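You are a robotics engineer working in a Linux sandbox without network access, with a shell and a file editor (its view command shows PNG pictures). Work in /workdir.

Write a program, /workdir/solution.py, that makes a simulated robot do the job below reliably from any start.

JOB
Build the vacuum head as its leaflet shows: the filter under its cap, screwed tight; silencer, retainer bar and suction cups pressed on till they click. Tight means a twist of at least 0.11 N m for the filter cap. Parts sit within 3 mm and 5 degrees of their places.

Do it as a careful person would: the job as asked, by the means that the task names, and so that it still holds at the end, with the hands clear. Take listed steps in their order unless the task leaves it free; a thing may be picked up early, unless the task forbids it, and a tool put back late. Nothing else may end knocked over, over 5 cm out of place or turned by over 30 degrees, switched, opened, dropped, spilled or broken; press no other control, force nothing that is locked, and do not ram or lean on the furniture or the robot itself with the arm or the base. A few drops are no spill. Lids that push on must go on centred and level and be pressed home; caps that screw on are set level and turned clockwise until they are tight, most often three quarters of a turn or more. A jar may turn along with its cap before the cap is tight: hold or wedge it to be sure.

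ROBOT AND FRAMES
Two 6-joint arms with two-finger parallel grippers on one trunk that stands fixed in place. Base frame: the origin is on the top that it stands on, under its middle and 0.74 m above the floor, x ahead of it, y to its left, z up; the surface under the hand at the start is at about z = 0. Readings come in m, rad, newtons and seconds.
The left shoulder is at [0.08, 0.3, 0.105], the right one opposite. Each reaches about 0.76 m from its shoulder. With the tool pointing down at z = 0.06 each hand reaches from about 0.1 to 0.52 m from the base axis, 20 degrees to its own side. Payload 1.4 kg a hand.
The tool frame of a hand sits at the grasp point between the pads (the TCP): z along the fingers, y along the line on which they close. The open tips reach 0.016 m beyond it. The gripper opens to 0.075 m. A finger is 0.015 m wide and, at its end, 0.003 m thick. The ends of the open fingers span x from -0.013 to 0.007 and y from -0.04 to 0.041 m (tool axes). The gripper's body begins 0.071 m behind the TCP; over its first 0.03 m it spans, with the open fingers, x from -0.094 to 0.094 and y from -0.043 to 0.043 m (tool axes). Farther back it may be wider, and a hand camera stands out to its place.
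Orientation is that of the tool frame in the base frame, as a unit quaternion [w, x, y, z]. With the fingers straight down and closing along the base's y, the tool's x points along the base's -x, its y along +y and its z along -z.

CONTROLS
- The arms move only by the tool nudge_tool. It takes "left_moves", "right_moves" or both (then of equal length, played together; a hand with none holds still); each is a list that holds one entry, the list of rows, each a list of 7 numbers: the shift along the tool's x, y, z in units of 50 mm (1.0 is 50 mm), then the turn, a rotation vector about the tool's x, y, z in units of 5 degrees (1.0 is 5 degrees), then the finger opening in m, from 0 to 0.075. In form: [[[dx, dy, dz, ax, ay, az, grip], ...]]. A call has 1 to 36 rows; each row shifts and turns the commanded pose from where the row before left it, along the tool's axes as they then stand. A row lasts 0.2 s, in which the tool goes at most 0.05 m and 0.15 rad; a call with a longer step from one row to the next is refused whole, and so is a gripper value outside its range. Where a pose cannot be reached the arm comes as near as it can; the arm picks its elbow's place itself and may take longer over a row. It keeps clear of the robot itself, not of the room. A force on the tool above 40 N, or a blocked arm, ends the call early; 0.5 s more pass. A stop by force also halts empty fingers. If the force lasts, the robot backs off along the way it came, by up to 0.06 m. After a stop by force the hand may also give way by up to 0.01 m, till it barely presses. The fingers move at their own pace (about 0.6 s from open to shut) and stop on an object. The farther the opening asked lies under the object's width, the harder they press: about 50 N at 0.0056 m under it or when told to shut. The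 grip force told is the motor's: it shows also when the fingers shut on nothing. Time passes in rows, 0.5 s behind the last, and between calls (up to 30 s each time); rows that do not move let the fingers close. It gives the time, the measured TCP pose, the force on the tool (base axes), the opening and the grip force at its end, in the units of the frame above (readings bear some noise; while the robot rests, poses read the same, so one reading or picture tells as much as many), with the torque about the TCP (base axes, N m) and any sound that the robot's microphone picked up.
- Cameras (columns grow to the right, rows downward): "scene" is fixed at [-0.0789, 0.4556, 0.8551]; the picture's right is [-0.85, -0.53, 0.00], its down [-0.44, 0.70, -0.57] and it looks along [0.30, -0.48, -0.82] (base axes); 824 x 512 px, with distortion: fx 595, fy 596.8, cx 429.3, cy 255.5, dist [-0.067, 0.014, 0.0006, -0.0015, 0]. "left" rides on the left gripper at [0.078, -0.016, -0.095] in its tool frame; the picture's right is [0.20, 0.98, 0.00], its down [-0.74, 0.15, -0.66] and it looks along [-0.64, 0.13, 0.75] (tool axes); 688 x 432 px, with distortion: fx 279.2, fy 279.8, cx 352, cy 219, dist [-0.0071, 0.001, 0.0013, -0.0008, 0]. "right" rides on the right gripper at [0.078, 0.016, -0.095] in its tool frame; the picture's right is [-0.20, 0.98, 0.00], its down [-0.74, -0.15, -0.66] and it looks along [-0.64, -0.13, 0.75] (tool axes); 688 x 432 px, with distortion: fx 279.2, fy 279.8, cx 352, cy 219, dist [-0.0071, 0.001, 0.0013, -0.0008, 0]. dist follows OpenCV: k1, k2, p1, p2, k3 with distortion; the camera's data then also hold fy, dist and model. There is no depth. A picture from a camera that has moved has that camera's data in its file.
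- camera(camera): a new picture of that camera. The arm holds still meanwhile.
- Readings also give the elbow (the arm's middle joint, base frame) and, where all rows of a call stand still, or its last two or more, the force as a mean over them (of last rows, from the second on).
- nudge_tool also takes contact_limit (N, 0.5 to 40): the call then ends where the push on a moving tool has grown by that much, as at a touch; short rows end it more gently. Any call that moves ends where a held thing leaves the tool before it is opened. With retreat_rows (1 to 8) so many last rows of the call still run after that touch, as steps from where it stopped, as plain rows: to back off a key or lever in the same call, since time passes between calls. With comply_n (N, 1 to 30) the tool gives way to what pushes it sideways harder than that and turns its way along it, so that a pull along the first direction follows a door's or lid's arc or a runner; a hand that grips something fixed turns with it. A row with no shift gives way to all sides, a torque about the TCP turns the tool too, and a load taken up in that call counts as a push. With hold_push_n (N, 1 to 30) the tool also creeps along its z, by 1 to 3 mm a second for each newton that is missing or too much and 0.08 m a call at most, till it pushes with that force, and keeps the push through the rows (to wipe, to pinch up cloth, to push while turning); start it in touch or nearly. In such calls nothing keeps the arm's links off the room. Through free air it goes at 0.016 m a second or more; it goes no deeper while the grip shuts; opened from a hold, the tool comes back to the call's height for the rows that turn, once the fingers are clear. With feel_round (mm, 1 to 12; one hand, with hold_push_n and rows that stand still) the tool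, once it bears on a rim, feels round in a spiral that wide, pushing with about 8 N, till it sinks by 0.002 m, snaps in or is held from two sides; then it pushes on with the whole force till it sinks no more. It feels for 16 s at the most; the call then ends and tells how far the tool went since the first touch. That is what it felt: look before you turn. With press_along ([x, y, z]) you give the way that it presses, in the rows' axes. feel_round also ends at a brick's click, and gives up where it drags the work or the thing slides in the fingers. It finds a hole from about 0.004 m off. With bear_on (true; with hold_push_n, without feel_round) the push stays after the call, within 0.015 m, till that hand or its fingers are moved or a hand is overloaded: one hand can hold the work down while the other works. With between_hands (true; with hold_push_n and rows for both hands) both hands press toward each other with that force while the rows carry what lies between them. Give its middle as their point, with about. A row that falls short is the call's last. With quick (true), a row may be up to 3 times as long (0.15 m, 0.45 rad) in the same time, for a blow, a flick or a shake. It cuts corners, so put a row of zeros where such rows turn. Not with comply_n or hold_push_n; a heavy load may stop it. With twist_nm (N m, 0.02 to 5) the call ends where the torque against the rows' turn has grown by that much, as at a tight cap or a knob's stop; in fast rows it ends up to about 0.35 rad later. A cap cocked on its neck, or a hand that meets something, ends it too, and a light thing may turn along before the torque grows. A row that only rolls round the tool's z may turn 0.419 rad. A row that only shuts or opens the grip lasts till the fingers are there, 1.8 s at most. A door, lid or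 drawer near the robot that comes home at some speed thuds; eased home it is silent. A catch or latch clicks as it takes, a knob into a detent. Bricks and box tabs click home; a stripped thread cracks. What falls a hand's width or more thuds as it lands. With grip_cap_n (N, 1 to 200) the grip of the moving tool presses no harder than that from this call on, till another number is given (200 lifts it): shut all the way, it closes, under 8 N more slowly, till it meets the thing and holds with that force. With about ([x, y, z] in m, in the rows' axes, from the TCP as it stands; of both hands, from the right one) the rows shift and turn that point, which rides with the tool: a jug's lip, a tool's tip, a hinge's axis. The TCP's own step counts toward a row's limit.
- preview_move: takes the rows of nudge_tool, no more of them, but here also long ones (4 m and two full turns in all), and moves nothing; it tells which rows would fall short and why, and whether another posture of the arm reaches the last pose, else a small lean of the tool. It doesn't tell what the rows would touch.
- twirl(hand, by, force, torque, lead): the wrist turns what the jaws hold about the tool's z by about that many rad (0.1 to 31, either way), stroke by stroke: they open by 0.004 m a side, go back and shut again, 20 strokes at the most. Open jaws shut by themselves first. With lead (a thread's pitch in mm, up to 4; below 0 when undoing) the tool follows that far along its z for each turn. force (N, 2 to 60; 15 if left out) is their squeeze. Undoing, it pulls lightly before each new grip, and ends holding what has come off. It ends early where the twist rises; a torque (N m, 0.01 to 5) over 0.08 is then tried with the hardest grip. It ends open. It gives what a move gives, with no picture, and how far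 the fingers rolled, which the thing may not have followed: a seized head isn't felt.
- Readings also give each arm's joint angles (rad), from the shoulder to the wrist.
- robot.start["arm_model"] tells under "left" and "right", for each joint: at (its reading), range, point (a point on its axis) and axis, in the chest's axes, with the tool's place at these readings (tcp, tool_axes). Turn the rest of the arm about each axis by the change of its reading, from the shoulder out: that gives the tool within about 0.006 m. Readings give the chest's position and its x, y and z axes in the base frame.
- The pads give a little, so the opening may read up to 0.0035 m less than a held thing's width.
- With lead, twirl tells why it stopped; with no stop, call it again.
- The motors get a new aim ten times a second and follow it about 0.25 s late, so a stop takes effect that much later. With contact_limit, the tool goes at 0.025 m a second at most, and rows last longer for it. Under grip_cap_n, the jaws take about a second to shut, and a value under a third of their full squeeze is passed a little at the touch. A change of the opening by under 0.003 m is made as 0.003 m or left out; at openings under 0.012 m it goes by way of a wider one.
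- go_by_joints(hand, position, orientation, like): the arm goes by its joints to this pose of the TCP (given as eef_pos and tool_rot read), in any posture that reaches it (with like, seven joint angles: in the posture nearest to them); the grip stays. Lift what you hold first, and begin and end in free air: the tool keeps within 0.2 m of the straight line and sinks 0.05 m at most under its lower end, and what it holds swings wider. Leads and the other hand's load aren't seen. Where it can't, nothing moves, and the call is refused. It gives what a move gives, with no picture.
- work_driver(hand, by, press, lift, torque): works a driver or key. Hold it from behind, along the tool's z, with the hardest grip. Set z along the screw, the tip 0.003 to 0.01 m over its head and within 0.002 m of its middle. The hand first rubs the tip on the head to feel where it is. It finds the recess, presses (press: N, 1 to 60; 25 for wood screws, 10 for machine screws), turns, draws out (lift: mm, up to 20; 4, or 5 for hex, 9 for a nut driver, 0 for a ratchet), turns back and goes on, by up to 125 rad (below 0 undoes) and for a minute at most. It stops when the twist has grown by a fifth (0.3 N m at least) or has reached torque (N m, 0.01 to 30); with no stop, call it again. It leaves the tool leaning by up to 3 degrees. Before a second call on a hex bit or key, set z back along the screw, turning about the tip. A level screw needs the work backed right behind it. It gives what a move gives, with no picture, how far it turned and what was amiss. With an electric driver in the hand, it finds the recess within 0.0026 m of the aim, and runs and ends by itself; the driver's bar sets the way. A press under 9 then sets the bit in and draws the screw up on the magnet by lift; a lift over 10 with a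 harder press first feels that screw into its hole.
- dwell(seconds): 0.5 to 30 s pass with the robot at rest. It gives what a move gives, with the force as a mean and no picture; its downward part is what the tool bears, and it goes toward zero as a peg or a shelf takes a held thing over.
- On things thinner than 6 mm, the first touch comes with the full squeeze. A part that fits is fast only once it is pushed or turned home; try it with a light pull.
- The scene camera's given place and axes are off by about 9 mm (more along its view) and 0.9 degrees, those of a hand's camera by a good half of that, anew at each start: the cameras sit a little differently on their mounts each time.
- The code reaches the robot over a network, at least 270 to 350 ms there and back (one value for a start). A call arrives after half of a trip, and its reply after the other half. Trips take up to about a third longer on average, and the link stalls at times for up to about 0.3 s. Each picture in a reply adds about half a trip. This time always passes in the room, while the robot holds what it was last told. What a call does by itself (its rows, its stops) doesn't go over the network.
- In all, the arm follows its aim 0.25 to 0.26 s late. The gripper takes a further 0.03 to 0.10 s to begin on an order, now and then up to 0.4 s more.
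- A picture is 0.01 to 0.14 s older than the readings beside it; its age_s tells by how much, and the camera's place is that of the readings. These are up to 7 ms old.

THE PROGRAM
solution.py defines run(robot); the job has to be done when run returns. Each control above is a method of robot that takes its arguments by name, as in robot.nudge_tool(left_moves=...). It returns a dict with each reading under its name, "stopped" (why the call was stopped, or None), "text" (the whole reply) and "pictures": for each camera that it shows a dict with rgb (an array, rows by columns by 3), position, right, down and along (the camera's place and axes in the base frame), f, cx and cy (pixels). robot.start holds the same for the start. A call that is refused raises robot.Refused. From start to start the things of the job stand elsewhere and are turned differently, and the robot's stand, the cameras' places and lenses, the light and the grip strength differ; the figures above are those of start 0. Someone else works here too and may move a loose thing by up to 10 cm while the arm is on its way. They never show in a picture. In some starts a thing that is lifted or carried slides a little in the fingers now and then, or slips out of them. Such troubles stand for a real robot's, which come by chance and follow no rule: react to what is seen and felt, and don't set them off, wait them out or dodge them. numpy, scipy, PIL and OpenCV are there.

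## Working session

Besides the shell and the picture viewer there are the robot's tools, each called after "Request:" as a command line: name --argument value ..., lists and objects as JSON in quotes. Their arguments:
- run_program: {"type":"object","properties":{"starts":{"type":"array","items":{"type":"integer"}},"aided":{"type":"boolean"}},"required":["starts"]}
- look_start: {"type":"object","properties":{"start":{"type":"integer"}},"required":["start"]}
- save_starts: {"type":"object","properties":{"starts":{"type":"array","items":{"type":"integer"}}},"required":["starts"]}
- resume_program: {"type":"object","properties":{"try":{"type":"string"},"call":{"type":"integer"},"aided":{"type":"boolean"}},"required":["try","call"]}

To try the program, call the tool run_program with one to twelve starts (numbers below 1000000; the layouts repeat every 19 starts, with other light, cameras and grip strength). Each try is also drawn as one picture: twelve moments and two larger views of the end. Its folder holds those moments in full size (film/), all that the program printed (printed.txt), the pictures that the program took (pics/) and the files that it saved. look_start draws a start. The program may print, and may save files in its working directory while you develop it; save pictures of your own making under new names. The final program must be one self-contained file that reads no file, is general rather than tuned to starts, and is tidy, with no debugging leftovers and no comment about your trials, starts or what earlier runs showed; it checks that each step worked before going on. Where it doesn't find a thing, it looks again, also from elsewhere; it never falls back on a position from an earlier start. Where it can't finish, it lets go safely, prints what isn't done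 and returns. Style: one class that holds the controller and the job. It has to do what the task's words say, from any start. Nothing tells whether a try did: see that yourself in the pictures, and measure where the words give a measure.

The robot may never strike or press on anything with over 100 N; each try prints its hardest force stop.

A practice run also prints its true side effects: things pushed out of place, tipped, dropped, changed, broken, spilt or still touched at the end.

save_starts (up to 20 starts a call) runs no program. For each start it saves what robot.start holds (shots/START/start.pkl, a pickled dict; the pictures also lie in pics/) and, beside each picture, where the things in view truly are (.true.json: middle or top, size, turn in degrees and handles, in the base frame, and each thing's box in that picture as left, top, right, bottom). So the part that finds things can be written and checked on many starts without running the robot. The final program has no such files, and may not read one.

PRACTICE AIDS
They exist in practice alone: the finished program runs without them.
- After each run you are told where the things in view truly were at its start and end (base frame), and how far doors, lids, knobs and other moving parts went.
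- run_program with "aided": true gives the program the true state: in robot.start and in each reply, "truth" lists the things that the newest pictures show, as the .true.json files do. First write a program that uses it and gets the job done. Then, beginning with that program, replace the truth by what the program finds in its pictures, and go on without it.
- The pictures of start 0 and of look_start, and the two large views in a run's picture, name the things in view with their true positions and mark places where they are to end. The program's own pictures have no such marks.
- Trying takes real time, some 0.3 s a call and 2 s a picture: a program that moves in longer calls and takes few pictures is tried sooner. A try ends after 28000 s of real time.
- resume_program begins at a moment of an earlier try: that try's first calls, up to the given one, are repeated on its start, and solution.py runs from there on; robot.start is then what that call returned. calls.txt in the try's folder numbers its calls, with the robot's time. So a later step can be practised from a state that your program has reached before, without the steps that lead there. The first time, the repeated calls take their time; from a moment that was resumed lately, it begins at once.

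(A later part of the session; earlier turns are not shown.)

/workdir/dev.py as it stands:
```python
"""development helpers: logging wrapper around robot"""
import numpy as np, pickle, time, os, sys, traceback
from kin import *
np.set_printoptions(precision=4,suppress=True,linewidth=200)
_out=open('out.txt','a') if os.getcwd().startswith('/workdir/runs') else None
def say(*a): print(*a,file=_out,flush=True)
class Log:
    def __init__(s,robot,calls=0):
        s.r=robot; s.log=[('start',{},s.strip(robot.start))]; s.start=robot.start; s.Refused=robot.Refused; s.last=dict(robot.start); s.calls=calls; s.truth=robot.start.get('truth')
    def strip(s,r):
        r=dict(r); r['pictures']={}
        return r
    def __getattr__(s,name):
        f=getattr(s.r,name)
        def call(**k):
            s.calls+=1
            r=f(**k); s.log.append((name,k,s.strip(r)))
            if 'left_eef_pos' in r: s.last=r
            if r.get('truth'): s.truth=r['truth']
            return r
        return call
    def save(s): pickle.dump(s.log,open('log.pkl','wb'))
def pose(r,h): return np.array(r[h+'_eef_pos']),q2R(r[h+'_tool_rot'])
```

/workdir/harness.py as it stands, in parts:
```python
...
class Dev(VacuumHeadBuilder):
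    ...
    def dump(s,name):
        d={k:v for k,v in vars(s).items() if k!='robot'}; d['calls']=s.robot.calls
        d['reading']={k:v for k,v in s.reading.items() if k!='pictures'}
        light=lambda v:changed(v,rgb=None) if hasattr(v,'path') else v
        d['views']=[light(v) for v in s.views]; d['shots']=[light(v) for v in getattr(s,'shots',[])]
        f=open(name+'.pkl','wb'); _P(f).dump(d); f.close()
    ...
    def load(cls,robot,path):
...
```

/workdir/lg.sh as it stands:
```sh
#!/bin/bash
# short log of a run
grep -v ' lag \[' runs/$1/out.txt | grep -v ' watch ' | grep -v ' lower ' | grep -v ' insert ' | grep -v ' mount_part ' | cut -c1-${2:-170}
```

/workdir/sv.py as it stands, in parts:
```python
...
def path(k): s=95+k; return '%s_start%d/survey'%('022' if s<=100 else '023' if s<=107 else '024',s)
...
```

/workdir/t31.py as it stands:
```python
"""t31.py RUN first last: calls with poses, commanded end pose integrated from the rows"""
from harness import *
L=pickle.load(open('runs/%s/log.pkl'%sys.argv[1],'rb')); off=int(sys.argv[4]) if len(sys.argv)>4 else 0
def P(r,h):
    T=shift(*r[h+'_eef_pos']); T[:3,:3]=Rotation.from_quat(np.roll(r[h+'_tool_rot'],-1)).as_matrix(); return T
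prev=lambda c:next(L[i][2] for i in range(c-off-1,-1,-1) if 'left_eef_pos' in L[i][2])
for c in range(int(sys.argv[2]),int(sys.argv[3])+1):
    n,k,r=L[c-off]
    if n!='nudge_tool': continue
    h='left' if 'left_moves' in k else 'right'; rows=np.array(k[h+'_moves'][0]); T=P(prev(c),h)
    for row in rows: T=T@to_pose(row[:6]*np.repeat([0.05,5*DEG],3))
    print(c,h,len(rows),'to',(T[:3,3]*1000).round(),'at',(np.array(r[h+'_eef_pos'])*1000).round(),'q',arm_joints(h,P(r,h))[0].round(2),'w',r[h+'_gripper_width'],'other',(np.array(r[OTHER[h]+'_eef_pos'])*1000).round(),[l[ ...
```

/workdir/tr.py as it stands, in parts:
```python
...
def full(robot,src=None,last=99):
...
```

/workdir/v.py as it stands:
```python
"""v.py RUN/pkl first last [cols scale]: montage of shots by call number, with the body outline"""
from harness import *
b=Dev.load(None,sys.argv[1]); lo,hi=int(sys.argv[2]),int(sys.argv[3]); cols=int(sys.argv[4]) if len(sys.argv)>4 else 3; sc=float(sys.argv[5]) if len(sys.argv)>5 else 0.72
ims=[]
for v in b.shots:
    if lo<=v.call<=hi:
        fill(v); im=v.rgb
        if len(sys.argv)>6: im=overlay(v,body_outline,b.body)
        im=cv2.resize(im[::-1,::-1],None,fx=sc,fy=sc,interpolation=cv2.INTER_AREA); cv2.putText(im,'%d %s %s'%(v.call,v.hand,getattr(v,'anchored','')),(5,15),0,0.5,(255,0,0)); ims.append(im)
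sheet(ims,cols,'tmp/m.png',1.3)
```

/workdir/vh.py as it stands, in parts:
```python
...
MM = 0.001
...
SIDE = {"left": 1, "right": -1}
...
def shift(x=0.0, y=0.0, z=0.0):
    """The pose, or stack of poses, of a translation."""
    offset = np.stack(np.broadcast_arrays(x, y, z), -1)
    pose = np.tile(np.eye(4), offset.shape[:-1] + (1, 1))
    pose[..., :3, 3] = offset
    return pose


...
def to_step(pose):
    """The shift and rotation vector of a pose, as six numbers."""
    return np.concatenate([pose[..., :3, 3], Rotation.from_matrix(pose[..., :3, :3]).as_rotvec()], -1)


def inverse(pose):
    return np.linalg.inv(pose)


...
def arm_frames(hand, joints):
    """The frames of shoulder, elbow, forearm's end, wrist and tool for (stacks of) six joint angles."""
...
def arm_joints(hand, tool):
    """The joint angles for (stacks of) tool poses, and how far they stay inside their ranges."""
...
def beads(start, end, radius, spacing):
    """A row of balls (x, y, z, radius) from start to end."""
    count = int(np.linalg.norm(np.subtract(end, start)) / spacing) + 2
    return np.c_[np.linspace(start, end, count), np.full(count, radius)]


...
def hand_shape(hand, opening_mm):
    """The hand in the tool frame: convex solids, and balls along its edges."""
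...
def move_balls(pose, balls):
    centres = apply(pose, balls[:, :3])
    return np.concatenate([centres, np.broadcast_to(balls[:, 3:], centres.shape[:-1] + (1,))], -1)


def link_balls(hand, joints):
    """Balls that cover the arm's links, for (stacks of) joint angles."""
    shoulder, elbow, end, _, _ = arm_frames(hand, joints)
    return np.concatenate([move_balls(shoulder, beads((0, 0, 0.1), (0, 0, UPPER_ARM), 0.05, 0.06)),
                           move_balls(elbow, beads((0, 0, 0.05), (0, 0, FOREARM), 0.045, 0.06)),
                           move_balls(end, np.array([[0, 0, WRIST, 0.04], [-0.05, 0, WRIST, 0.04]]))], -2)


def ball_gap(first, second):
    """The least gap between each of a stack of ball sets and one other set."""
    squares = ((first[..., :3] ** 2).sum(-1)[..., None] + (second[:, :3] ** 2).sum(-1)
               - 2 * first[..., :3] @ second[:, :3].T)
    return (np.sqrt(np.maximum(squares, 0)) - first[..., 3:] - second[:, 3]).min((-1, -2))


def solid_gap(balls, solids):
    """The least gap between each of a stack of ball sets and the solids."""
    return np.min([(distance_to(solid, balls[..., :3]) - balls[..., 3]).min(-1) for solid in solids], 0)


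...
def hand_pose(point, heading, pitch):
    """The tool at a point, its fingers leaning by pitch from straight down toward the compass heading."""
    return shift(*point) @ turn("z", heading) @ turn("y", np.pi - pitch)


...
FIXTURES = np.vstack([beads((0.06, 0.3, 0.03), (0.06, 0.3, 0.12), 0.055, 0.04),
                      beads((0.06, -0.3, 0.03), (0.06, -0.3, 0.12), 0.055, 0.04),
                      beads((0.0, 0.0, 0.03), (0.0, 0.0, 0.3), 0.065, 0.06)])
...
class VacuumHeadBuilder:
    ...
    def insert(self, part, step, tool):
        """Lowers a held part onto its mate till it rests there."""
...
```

```bash
cd /workdir; cat > t32.py <<'E'
from harness import *
def P(r,h):
    T=shift(*r[h+'_eef_pos']); T[:3,:3]=Rotation.from_quat(np.roll(r[h+'_tool_rot'],-1)).as_matrix(); return T
import glob
def parts(h,T,w):
    s=hand_shape(h,round(w/MM)); L=link_balls(h,arm_joints(h,T)[0])
    return dict(edges=move_balls(T,s.edges),cam=move_balls(T,s.camera),upper=L[:4],fore=L[4:-2],wrist=L[-2:])
for f in sorted(glob.glob('runs/02[5-9]_start*/log.pkl')):
    L=pickle.load(open(f,'rb'))
    for c,(n,k,r) in enumerate(L):
        if n=='nudge_tool' and ('would meet the other' in r['text'] or 'leant' in r['text']):
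            A,B=[parts(h,P(r,h),r[h+'_gripper_width']) for h in SIDE]
            g=sorted((round(1000*float(ball_gap(A[a][None],B[b])[0])),a,b) for a in A for b in B)[:3]
            print(f[5:-8],c,'L' if 'left_moves' in k else 'R',g,[l[:260] for l in r['text'].splitlines() if 'would meet' in l or 'leant' in l][-1][-130:])
E
python3 t32.py | cut -c1-260
```

```text
026_start2 223 L [(-3, 'wrist', 'upper'), (13, 'edges', 'upper'), (59, 'fore', 'upper')] nd out of reach, approached as far as the arm can: row 23 (row 23: the arm would meet the other arm; short by 0.006 m and 0.0 rad)
026_start2 225 L [(-4, 'wrist', 'upper'), (13, 'edges', 'upper'), (58, 'fore', 'upper')] hand out of reach, approached as far as the arm can: row 1 (row 1: the arm would meet the other arm; short by 0.016 m and 0.0 rad)
026_start2 229 L [(-5, 'wrist', 'upper'), (12, 'edges', 'upper'), (57, 'fore', 'upper')]  hand out of reach, approached as far as the arm can: row 2 (row 2: the arm would meet the other arm; short by 0.01 m and 0.0 rad)
026_start3 554 L [(-16, 'wrist', 'edges'), (0, 'edges', 'edges'), (19, 'wrist', 'wrist')] nd out of reach, approached as far as the arm can: row 5 (row 5: the arm would meet the other arm; short by 0.022 m and 0.087 rad)
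026_start3 555 L [(-15, 'wrist', 'edges'), (0, 'edges', 'edges'), (19, 'wrist', 'wrist')] hand out of reach, approached as far as the arm can: row 1 (row 1: the arm would meet the other arm; short by 0.006 m and 0.0 rad)
026_start3 558 R [(2, 'edges', 'edges'), (8, 'wrist', 'edges'), (24, 'wrist', 'wrist')] nd out of reach, approached as far as the arm can: row 2 (row 2: the arm would meet the other arm; short by 0.034 m and 0.105 rad)
026_start4 165 L [(-12, 'cam', 'edges'), (14, 'wrist', 'edges'), (22, 'edges', 'edges')] the left forearm leant on something, up to 12 N
026_start4 166 L [(-9, 'cam', 'edges'), (17, 'wrist', 'edges'), (25, 'edges', 'edges')] the left forearm leant on something, up to 11 N
026_start4 218 R [(48, 'edges', 'edges'), (80, 'wrist', 'upper'), (86, 'edges', 'cam')] the right forearm leant on something, up to 5 N
026_start4 221 R [(31, 'edges', 'edges'), (34, 'edges', 'cam'), (61, 'edges', 'fore')] the right forearm leant on something, up to 6 N
026_start9 415 L [(17, 'wrist', 'edges'), (31, 'edges', 'edges'), (52, 'edges', 'wrist')]  out of reach, approached as far as the arm can: row 15 (row 15: the arm would meet the other arm; short by 0.008 m and 0.017 rad)
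026_start9 416 L [(16, 'wrist', 'edges'), (31, 'edges', 'edges'), (52, 'edges', 'wrist')] hand out of reach, approached as far as the arm can: row 1 (row 1: the arm would meet the other arm; short by 0.005 m and 0.0 rad)
026_start9 539 R [(-1, 'edges', 'cam'), (55, 'wrist', 'cam'), (80, 'cam', 'cam')]  out of reach, approached as far as the arm can: row 17 (row 17: the arm would meet the other arm; short by 0.016 m and 0.052 rad)
```

```bash
cd /workdir; awk '/#15[0-9] t/,/#225/' runs/026_start4/out.txt | grep -v 'lag \[' | cut -c1-150 | head -30; python3 t31.py 026_start4 160 166 | cut -c1-200;  python3 t31.py 026_start4 210 218 | cut -c1-200; python3 v.py 026_start4/end 213 220 2 0.8
```

```text
  #156 t416 cpu88 insert filter filter T[314 -19  99]
    #158 t421 cpu88 watch right A(3,) filter A(3,)
    held 2 [True, True] d [ 1.7 -0.  -3.4] ang 0.8 q0.90/86 at [-34.6  27.9 109.8] true [-34.6  27.6 110. ] tilt 1
    SETBACK it does not show in the fingers
  SETBACK it does not show in the fingers
#164 t430 cpu89 set_down filter
  #166 !! [] stopped in row 5 (left hand): the force on the tool changed by as much as was asked (forearm on the other arm); the commanded pose now li
#168 t442 cpu89 mount_part filter
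  #168 t442 cpu89 survey
    #205 t530 cpu97 find_body L17
    map 2 2 bar cap cup cup cup cup tem tem tem tem cer ter
  #205 t530 cpu121 pick filter right T[ 0  9 33] 0.0180 0.0120
    close right True w 16.6 of 18.0 N 15.5 err [-0.1  2.2 -0.8] tilt 60 h 33 q0.66/82
  #212 t572 cpu122 insert filter filter T[318 -29  98]
    #214 t580 cpu122 watch left A(3,) filter A(3,)
    held 2 [True, True] d [ 3.   0.  -0.8] ang 23.2 q0.77/110 at [-36.2  32.3 110.1] true [-36.1  31.8 110. ] tilt 26
    SETBACK it does not show in the fingers
  SETBACK it does not show in the fingers
#220 t591 cpu123 set_down filter
  #221 !! [] stopped in row 6 (right hand): the force on the tool passed its limit at 40 N (the readings are from after the stop); the commanded pose 
  #223 !! [] stopped in row 10 (right hand): the force on the tool changed by as much as was asked; the commanded pose now lies on the row's line, as 
#225 t627 cpu143 mount_part filter
162 left 8 to [317.   2. 110.] at [317.   2. 110.] q [-0.85  0.48  1.27  1.26  0.2   0.72] w 0.017 other [157. -72. 136.] []
165 left 21 to [179.  13.  81.] at [180.  12.  82.] q [-1.17  0.22  1.73  1.25 -0.26 -1.53] w 0.017 other [154. -82. 128.] ['the left forearm leant on something, up to 12 N']
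166 left 10 to [179.  11.  32.] at [180.  -0.  67.] q [-1.17  0.23  1.78  1.14 -0.22 -1.52] w 0.017 other [152. -92. 120.] ['the left forearm leant on something, up to 11 N', 'stopped in row 5 (left h
210 right 5 to [159. -37.  28.] at [159. -37.  28.] q [ 1.29  0.12  2.08  0.8   0.01 -0.48] w 0.0298 other [205. 415. 167.] []
211 right 2 to [159. -37.  28.] at [160. -37.  28.] q [ 1.29  0.12  2.08  0.8   0.02 -0.47] w 0.0166 other [205. 415. 167.] []
212 right 5 to [160. -37.  58.] at [161. -37.  59.] q [ 1.28  0.09  1.99  0.93  0.01 -0.48] w 0.0166 other [205. 415. 167.] []
213 right 31 to [311. -18. 127.] at [311. -19. 127.] q [ 0.38  0.47  1.75  1.14 -1.06  1.38] w 0.0166 other [205. 415. 167.] []
214 left 2 to [205. 415. 167.] at [205. 415. 167.] q [ 0.66 -0.23  1.85  1.44  0.05  0.24] w 0.0749 other [311. -19. 127.] []
215 left 19 to [240.  -2. 142.] at [241.  -4. 143.] q [-1.19  0.22  1.52  1.24 -0.56 -1.14] w 0.0749 other [311. -19. 127.] []
218 right 14 to [311. -23. 108.] at [311. -20. 111.] q [ 0.37  0.81  1.65  1.54 -1.4   0.76] w 0.0166 other [241.  -4. 143.] ['the right forearm leant on something, up to 5 N']
```

View /workdir/tmp/m.png

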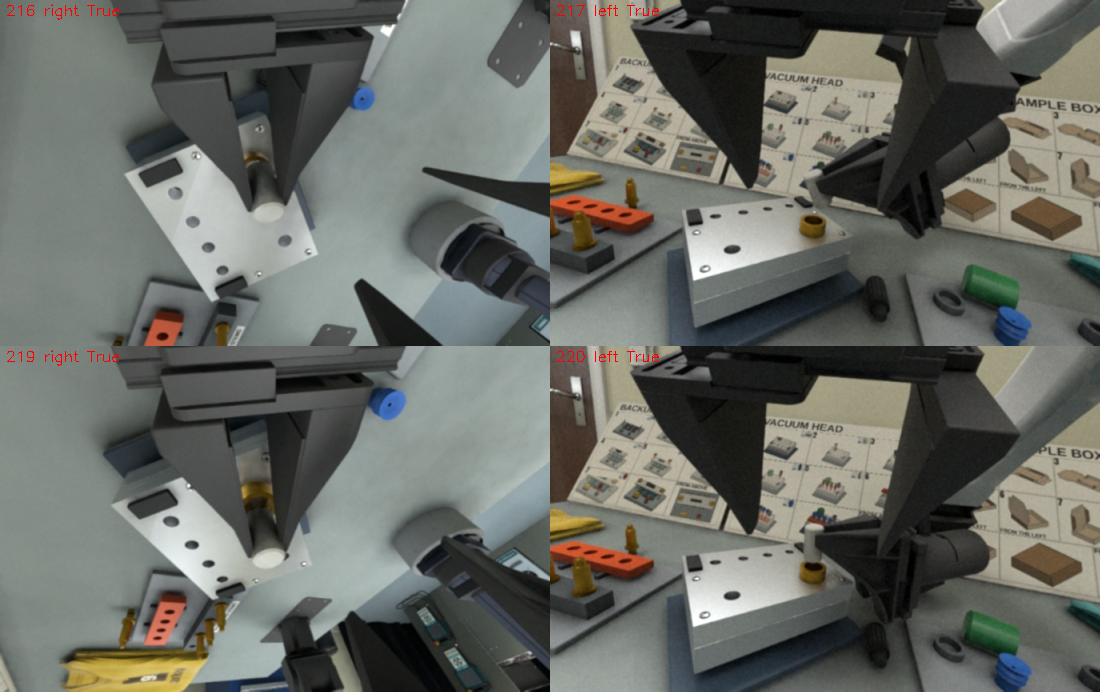

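```bash
cd /workdir; grep -H 'close .* False' runs/026_*/out.txt | grep -v start8 | cut -c10-120; for k in 2 3 6 7 10; do grep -B3 -m1 'SETBACK it is no longer\|SETBACK it slipped' runs/026_start$k/out.txt | grep -v 'lag \[' | cut -c1-170; done; python3 t31.py 026_start5 $(grep -o '^#[0-9]* .*set_down' runs/026_start5/out.txt | tail -1 | awk '{n=substr($1,2); print n+1, n+4}') | cut -c1-170
```

```text
start2/out.txt:    close left False w 0.0 of 18.0 N 39.4 err [ -1.4   7.5 -18. ] tilt 30 h 32 q0.92/92
start4/out.txt:    close right False w 0.3 of 18.0 N 0.1 err [  0.3  -1.6 -15.8] tilt 60 h 27 q1.00/64
start4/out.txt:    close right False w 0.0 of 18.0 N 0.0 err [  0.2  -0.3 -18.5] tilt 75 h 25 q1.00/66
start4/out.txt:    close right False w 0.3 of 18.0 N 0.0 err [  0.6  -0.2 -22.4] tilt 60 h 27 q0.98/64
start4/out.txt:    close right False w 0.6 of 18.0 N 0.1 err [ -0.5   0.5 -21.1] tilt 60 h 27 q1.00/66
start6/out.txt:    close left False w 0.0 of 18.0 N 0.1 err [ -9.8 -15.1 -59.1] tilt 60 h 27 q0.98/66
start7/out.txt:    close left False w 0.0 of 18.0 N 0.2 err [ -6.8  -5.4 -37.4] tilt 60 h 33 q0.85/84
    #471 t1173 cpu181 find_body L22
    map 2 2 bar cap cup cup cup cup tem tem tem tem cer ter
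  #471 t1173 cpu204 pick filter right T[-1 -1 34] 0.0180 0.0120
    SETBACK it is no longer there
    #600 t1618 cpu256 find_body L19
    map 1 2 bar cap cup cup cup cup tem tem tem tem cer ter
  #600 t1618 cpu280 pick filter right T[ 0 10 31] 0.0180 0.0120
    SETBACK it is no longer there
    close left True w 17.0 of 18.0 N 14.8 err [-0.3  0.5 -1.3] tilt 60 h 27 q0.85/65
  #424 t1068 cpu192 insert filter filter T[249  97  92]
    #425 !! [] stopped in row 10 (left hand): the held thing left the tool; the commanded pose is now the measured one
    SETBACK it slipped out of the fingers
    #259 t657 cpu116 find_body L17
    map 2 2 bar cap cup cup cup cup tem tem tem tem cer ter
  #259 t657 cpu135 pick filter left T[ 0  9 33] 0.0180 0.0120
    SETBACK it is no longer there
    #207 t525 cpu94 find_body L18
    map 2 2 bar cap cup cup cup cup tem tem tem tem cer ter
  #207 t525 cpu116 pick filter left T[ 0  1 34] 0.0180 0.0120
    SETBACK it is no longer there
164 left 33 to [ 138. -122.   92.] at [ 98. -81. 332.] q [-1.32  0.15  0.96  1.31  0.19 -0.65] w 0.0003 other [285.  16. 138.] ['heard: thud', 'stopped in row 15 (left ha
165 left 26 to [174. 356.  85.] at [174. 356.  85.] q [ 0.13 -0.61  2.4   1.3   0.01  1.28] w 0.0003 other [284.  16. 138.] ['heard: thud, thud']
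166 left 10 to [173. 356.  35.] at [172. 357.  34.] q [ 0.15 -0.59  2.6   1.09  0.01  1.29] w 0.0003 other [285.  16. 138.] []
167 left 2 to [172. 357.  34.] at [172. 357.  34.] q [ 0.14 -0.59  2.6   1.09  0.01  1.29] w 0.0123 other [285.  16. 138.] []
```

```bash
cd /workdir; cat > solution.py <<'E'
import sys; sys.path.insert(0,'/workdir')
from tr import *
def run(robot):
    b=Dev(Log(robot))
    def rows(h,poses):
        c=np.concatenate([[b.command[h]],poses]); return np.c_[to_step(inverse(c[:-1])@c[1:])/np.repeat([0.05,5*DEG],3),np.full(len(poses),0.03)].tolist()
    for P in ([hand_pose((0.3,-0.3,0.1),0,0)],[hand_pose((0.3,-0.3,0.1),0,0),hand_pose((0.113,-0.388,0.04),-1.0,0),hand_pose((0.3,-0.3,0.1),0,0)],[hand_pose((0.3,0,0.1),1,0),hand_pose((0.38,0.25,0.12),1,0.3)]):
        r=robot.preview_move(right_moves=[rows('right',np.array(P))]); say({k:v for k,v in r.items()})
E
```

```text
(no output)
```

Request:
run_program --starts '[0]'

```text
start 0: the program ran to its end; ended at 1 s after 3 calls; force stops 0; side effects: none; picture: runs/027_start0/film.png
truly, at the start (base frame, m): vacuum head body middle [0.314, 0.008, 0.039], turned -6.0 degrees; cup stem middle [0.156, 0.168, 0.027], turned -162.0 degrees; cup stem middle [0.264, 0.373, 0.027], turned -146.0 degrees; cup stem middle [0.209, 0.141, 0.027], turned 53.0 degrees; air filter middle [0.166, -0.107, 0.017], turned 59.0 degrees; retainer bar middle [0.275, 0.26, 0.02], turned -90.0 degrees; suction cup middle [0.246, -0.334, 0.012], turned 97.0 degrees; suction cup middle [0.293, -0.102, 0.012], turned -73.0 degrees; suction cup middle [0.221, -0.22, 0.02], turned -141.0 degrees; suction cup middle [0.274, -0.203, 0.02], turned 91.0 degrees; filter cap middle [0.321, -0.252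, 0.022], turned -3.0 degrees; silencer middle [0.354, -0.19, 0.01], turned -161.0 degrees; stem board middle [0.24, 0.26, 0.013], turned -90.0 degrees; box leaflet middle [0.571, -0.412, 0.133], turned -90.0 degrees; cup board middle [0.24, -0.22, 0.01], turned -90.0 degrees; backup pack leaflet middle [0.571, 0.452, 0.133], turned -90.0 degrees
truly, at the end (base frame, m): vacuum head body middle [0.314, 0.008, 0.039], turned -6.0 degrees; cup stem middle [0.156, 0.168, 0.027], turned -162.0 degrees; cup stem middle [0.264, 0.373, 0.027], turned -146.0 degrees; cup stem middle [0.209, 0.141, 0.027], turned 53.0 degrees; air filter middle [0.166, -0.107, 0.017], turned 59.0 degrees; retainer bar middle [0.275, 0.26, 0.02], turned -90.0 degrees; suction cup middle [0.246, -0.334, 0.012], turned 97.0 degrees; suction cup middle [0.293, -0.102, 0.012], turned -73.0 degrees; suction cup middle [0.221, -0.22, 0.02], turned -141.0 degrees; suction cup middle [0.274, -0.203, 0.02], turned 91.0 degrees; filter cap middle [0.321, -0.252, 0.022], turned -3.0 degrees; silencer middle [0.354, -0.19, 0.01], turned -161.0 degrees; stem board middle [0.24, 0.26, 0.013], turned -90.0 degrees; box leaflet middle [0.571, -0.412, 0.133], turned -90.0 degrees; cup board middle [0.24, -0.22, 0.01], turned -90.0 degrees; backup pack leaflet middle [0.571, 0.452, 0.133], turned -90.0 degrees
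```

```bash
cd /workdir; cut -c1-900 runs/027_start0/out.txt
```

```text
{'stopped': None, 'text': 'every row is in reach', 'every row is in reach': '', 'pictures': {}}
{'stopped': None, 'text': "right hand would fall short: row 2, 3 (row 2: the arm would meet the robot's body; short by 0.064 m and 0.297 rad; another posture of the arm reaches the last pose)", 'right hand would fall short': "row 2, 3 (row 2: the arm would meet the robot's body; short by 0.064 m and 0.297 rad; another posture of the arm reaches the last pose)", 'pictures': {}}
{'stopped': None, 'text': 'right hand would fall short: row 2 (row 2: joint 4 at its end (1 is at the shoulder); short by 0.21 m and 0.227 rad; no clear posture reaches the last pose from here)', 'right hand would fall short': 'row 2 (row 2: joint 4 at its end (1 is at the shoulder); short by 0.21 m and 0.227 rad; no clear posture reaches the last pose from here)', 'pictures': {}}
```

```bash
cd /workdir; cat > solution.py <<'E'
import sys; sys.path.insert(0,'/workdir')
from tr import *
def run(robot):
    b=Dev(Log(robot)); h='right'; rng=np.random.default_rng(int(robot.start['left_eef_pos'][0]*1e4)); out=[]
    q0=arm_joints(h,b.command[h])[0]
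    while len(out)<260:
        r,a=rng.uniform(0.07,0.2),rng.uniform(-1.2,1.7)
        if rng.random()<0.2: p=np.array([rng.uniform(0.05,0.2),rng.uniform(-0.12,0.1)])
        else: p=np.array([0.06+r*np.cos(a),-0.3+r*np.sin(a)])
        T=hand_pose((*p,rng.uniform(0.02,0.1)),rng.uniform(-np.pi,np.pi),rng.uniform(-0.7,0.7))
        q,s=arm_joints(h,T)
        if s<0.05: continue
        mid=q0.copy(); mid[[0,4,5]]=q[[0,4,5]]; mid[1]=0.1; mid[2]=1.5
        c=np.concatenate([[b.command[h]],arm_frames(h,np.vstack([np.linspace(q0,mid,6)[1:],np.linspace(mid,q,8)[1:]]))[-1]])
        rows=np.c_[to_step(inverse(c[:-1])@c[1:])/np.repeat([0.05,5*DEG],3),np.full(len(c)-1,0.075)].tolist()
        out.append((T,robot.preview_move(right_moves=[rows])['text']))
    pickle.dump(out,open('prev.pkl','wb'))
E
```

```text
(no output)
```

Request:
run_program --starts '[0]' --aided true

```text
start 0: the program ran to its end; ended at 91 s after 260 calls; force stops 0; side effects: none; picture: runs/028_start0/film.png
truly, at the start (base frame, m): vacuum head body middle [0.314, 0.008, 0.039], turned -6.0 degrees; cup stem middle [0.156, 0.168, 0.027], turned -162.0 degrees; cup stem middle [0.264, 0.373, 0.027], turned -146.0 degrees; cup stem middle [0.209, 0.141, 0.027], turned 53.0 degrees; air filter middle [0.166, -0.107, 0.017], turned 59.0 degrees; retainer bar middle [0.275, 0.26, 0.02], turned -90.0 degrees; suction cup middle [0.246, -0.334, 0.012], turned 97.0 degrees; suction cup middle [0.293, -0.102, 0.012], turned -73.0 degrees; suction cup middle [0.221, -0.22, 0.02], turned -141.0 degrees; suction cup middle [0.274, -0.203, 0.02], turned 91.0 degrees; filter cap middle [0.321, -0.252, 0.022], turned -3.0 degrees; silencer middle [0.354, -0.19, 0.01],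 turned -161.0 degrees; stem board middle [0.24, 0.26, 0.013], turned -90.0 degrees; box leaflet middle [0.571, -0.412, 0.133], turned -90.0 degrees; cup board middle [0.24, -0.22, 0.01], turned -90.0 degrees; backup pack leaflet middle [0.571, 0.452, 0.133], turned -90.0 degrees
truly, at the end (base frame, m): vacuum head body middle [0.314, 0.008, 0.039], turned -6.0 degrees; cup stem middle [0.156, 0.168, 0.027], turned -162.0 degrees; cup stem middle [0.264, 0.373, 0.027], turned -146.0 degrees; cup stem middle [0.209, 0.141, 0.027], turned 53.0 degrees; air filter middle [0.166, -0.107, 0.017], turned 59.0 degrees; retainer bar middle [0.275, 0.26, 0.02], turned -90.0 degrees; suction cup middle [0.246, -0.334, 0.012], turned 97.0 degrees; suction cup middle [0.293, -0.102, 0.012], turned -73.0 degrees; suction cup middle [0.221, -0.22, 0.02], turned -141.0 degrees; suction cup middle [0.274, -0.203, 0.02], turned 91.0 degrees; filter cap middle [0.321, -0.252, 0.022], turned -3.0 degrees; silencer middle [0.354, -0.19, 0.01], turned -161.0 degrees; stem board middle [0.24, 0.26, 0.013], turned -90.0 degrees; box leaflet middle [0.571, -0.412, 0.133], turned -90.0 degrees; cup board middle [0.24, -0.22, 0.01], turned -90.0 degrees; backup pack leaflet middle [0.571, 0.452, 0.133], turned -90.0 degrees
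```

```bash
cd /workdir; cat > t33.py <<'E'
from harness import *
import collections,re
D=pickle.load(open('runs/028_start0/prev.pkl','rb')); print(collections.Counter(re.sub(r'[\d.]+','',t.split('(')[1].split(';')[0]) if '(' in t else t for T,t in D))
T=np.array([d[0] for d in D]); bad=np.array(['would meet' in d[1] for d in D]); s=hand_shape('right',75)
def gap(fx): return np.minimum(solid_gap(move_balls(inverse(T),fx),s.solids),ball_gap(move_balls(T,s.camera),fx))
def rep(g,n):
    print(n,'bad: max',np.sort(g[bad])[-6:].round(3),'good with g<0',(g[~bad]<0).sum(),'of',(~bad).sum(),'; good below the worst bad',(g[~bad]<g[bad].max()).sum())
rep(gap(FIXTURES),'now')
q=arm_joints('right',T)[0]; sh=arm_frames('right',q)[0]
def own(b):
    B=move_balls(inverse(T)@sh,b); return np.minimum(solid_gap(B,s.solids),ball_gap(B,s.camera))
for r,rr,z in product((0.045,0.055),(0.04,0.05,0.06),(0.1,0.2)):
    g=np.minimum(gap(np.vstack([beads((0.06,-0.3,0.02),(0.06,-0.3,0.1),r,0.02),FIXTURES[-6:]])),own(beads((0,0,0),(0,0,z),rr,0.03))); rep(g,(r,rr,z))
g=gap(FIXTURES)
for k in np.flatnonzero(bad&(g>0.0)): print((T[k,:3,3]*1000).round(),'q',q[k].round(2),'g %.3f own %.3f'%(g[k],own(beads((0,0,0),(0,0,0.26),0.05,0.03))[k]),D[k][1][28:130])
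E
python3 t33.py
```

```text
Counter({'every row is in reach': 168, "row : the arm would meet the robot's body": 92})
now bad: max [0.009 0.02  0.02  0.026 0.027 0.027] good with g<0 22 of 168 ; good below the worst bad 95
(0.045, 0.04, 0.1) bad: max [0.009 0.016 0.021 0.026 0.027 0.028] good with g<0 21 of 168 ; good below the worst bad 99
(0.045, 0.04, 0.2) bad: max [0.009 0.016 0.021 0.026 0.027 0.028] good with g<0 21 of 168 ; good below the worst bad 99
(0.045, 0.05, 0.1) bad: max [-0.001  0.006  0.011  0.016  0.018  0.019] good with g<0 34 of 168 ; good below the worst bad 97
(0.045, 0.05, 0.2) bad: max [-0.001  0.006  0.011  0.016  0.018  0.018] good with g<0 34 of 168 ; good below the worst bad 96
(0.045, 0.06, 0.1) bad: max [-0.009 -0.004  0.001  0.006  0.008  0.009] good with g<0 62 of 168 ; good below the worst bad 90
(0.045, 0.06, 0.2) bad: max [-0.009 -0.004  0.001  0.006  0.008  0.008] good with g<0 62 of 168 ; good below the worst bad 89
(0.055, 0.04, 0.1) bad: max [0.009 0.016 0.021 0.026 0.027 0.028] good with g<0 22 of 168 ; good below the worst bad 100
(0.055, 0.04, 0.2) bad: max [0.009 0.016 0.021 0.026 0.027 0.028] good with g<0 22 of 168 ; good below the worst bad 100
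(0.055, 0.05, 0.1) bad: max [-0.001  0.006  0.011  0.016  0.018  0.019] good with g<0 34 of 168 ; good below the worst bad 98
(0.055, 0.05, 0.2) bad: max [-0.001  0.006  0.011  0.016  0.018  0.018] good with g<0 34 of 168 ; good below the worst bad 97
(0.055, 0.06, 0.1) bad: max [-0.009 -0.004  0.001  0.006  0.008  0.009] good with g<0 62 of 168 ; good below the worst bad 90
(0.055, 0.06, 0.2) bad: max [-0.009 -0.004  0.001  0.006  0.008  0.008] good with g<0 62 of 168 ; good below the worst bad 89
[ 102. -165.   62.] q [ 1.23 -0.47  2.42  1.29 -0.28 -1.88] g 0.020 own 0.011  row 12 (row 12: the arm would meet the robot's body; short by 0.012 m and 0.017 rad; no clear posture
[  43. -149.   33.] q [ 0.96  0.16  2.39  1.12 -0.48  0.66] g 0.027 own 0.018  row 12 (row 12: the arm would meet the robot's body; short by 0.014 m and 0.035 rad; no clear posture
[ 161. -227.   62.] q [ 0.08 -0.58  2.52  1.24 -0.14  1.32] g 0.002 own -0.011  row 12 (row 12: the arm would meet the robot's body; short by 0.013 m and 0.0 rad; no clear posture r
[ 175. -415.   61.] q [-1.63 -0.37  2.59  1.09 -0.54  1.25] g 0.020 own 0.006  row 12 (row 12: the arm would meet the robot's body; short by 0.005 m and 0.0 rad; no clear posture r
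[ 112. -408.   52.] q [-1.33 -0.49  2.48  1.13  0.02  0.7 ] g 0.009 own -0.001  row 12 (row 12: the arm would meet the robot's body; short by 0.028 m and 0.017 rad; no clear posture
[  96. -376.   87.] q [-1.18 -0.46  2.35  1.36 -0.01  0.07] g 0.008 own -0.025  row 12 (row 12: the arm would meet the robot's body; short by 0.008 m and 0.0 rad; no clear posture r
[ 116. -434.   22.] q [-1.28 -0.41  2.55  0.9   0.08  0.69] g 0.026 own 0.018  row 12 (row 12: the arm would meet the robot's body; short by 0.007 m and 0.0 rad; no clear posture r
[ 136. -481.   49.] q [-1.13 -0.75  2.68  0.59  0.08  0.1 ] g 0.004 own -0.006  row 12 (row 12: the arm would meet the robot's body; short by 0.027 m and 0.07 rad; no clear posture 
[ 225. -385.   86.] q [ 0.18 -0.64  2.57  1.09  0.47 -1.82] g 0.001 own -0.014  row 12 (row 12: the arm would meet the robot's body; short by 0.008 m and 0.0 rad; no clear posture r
[ 173. -331.   88.] q [-0.73 -0.6   2.4   1.36 -0.06  1.27] g 0.004 own -0.004  row 12 (row 12: the arm would meet the robot's body; short by 0.004 m and 0.0 rad; no clear posture r
[ 157. -403.   79.] q [-1.86 -0.35  2.58  1.27 -0.59  0.99] g 0.002 own -0.011  row 12 (row 12: the arm would meet the robot's body; short by 0.014 m and 0.017 rad; no clear posture
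[ 170. -261.   83.] q [ 0.38 -0.61  2.39  1.41  0.28  1.75] g 0.005 own -0.004  row 12 (row 12: the arm would meet the robot's body; short by 0.004 m and 0.0 rad; no clear posture r
[  58. -157.   67.] q [ 0.83  0.    2.36  1.28 -0.46  0.68] g 0.027 own 0.016  row 12 (row 12: the arm would meet the robot's body; short by 0.017 m and 0.035 rad; no clear posture
[ 100. -175.   41.] q [ 0.27 -0.2   2.62  1.1  -0.5   0.87] g 0.004 own -0.008  row 12 (row 12: the arm would meet the robot's body; short by 0.029 m and 0.052 rad; no clear posture
```

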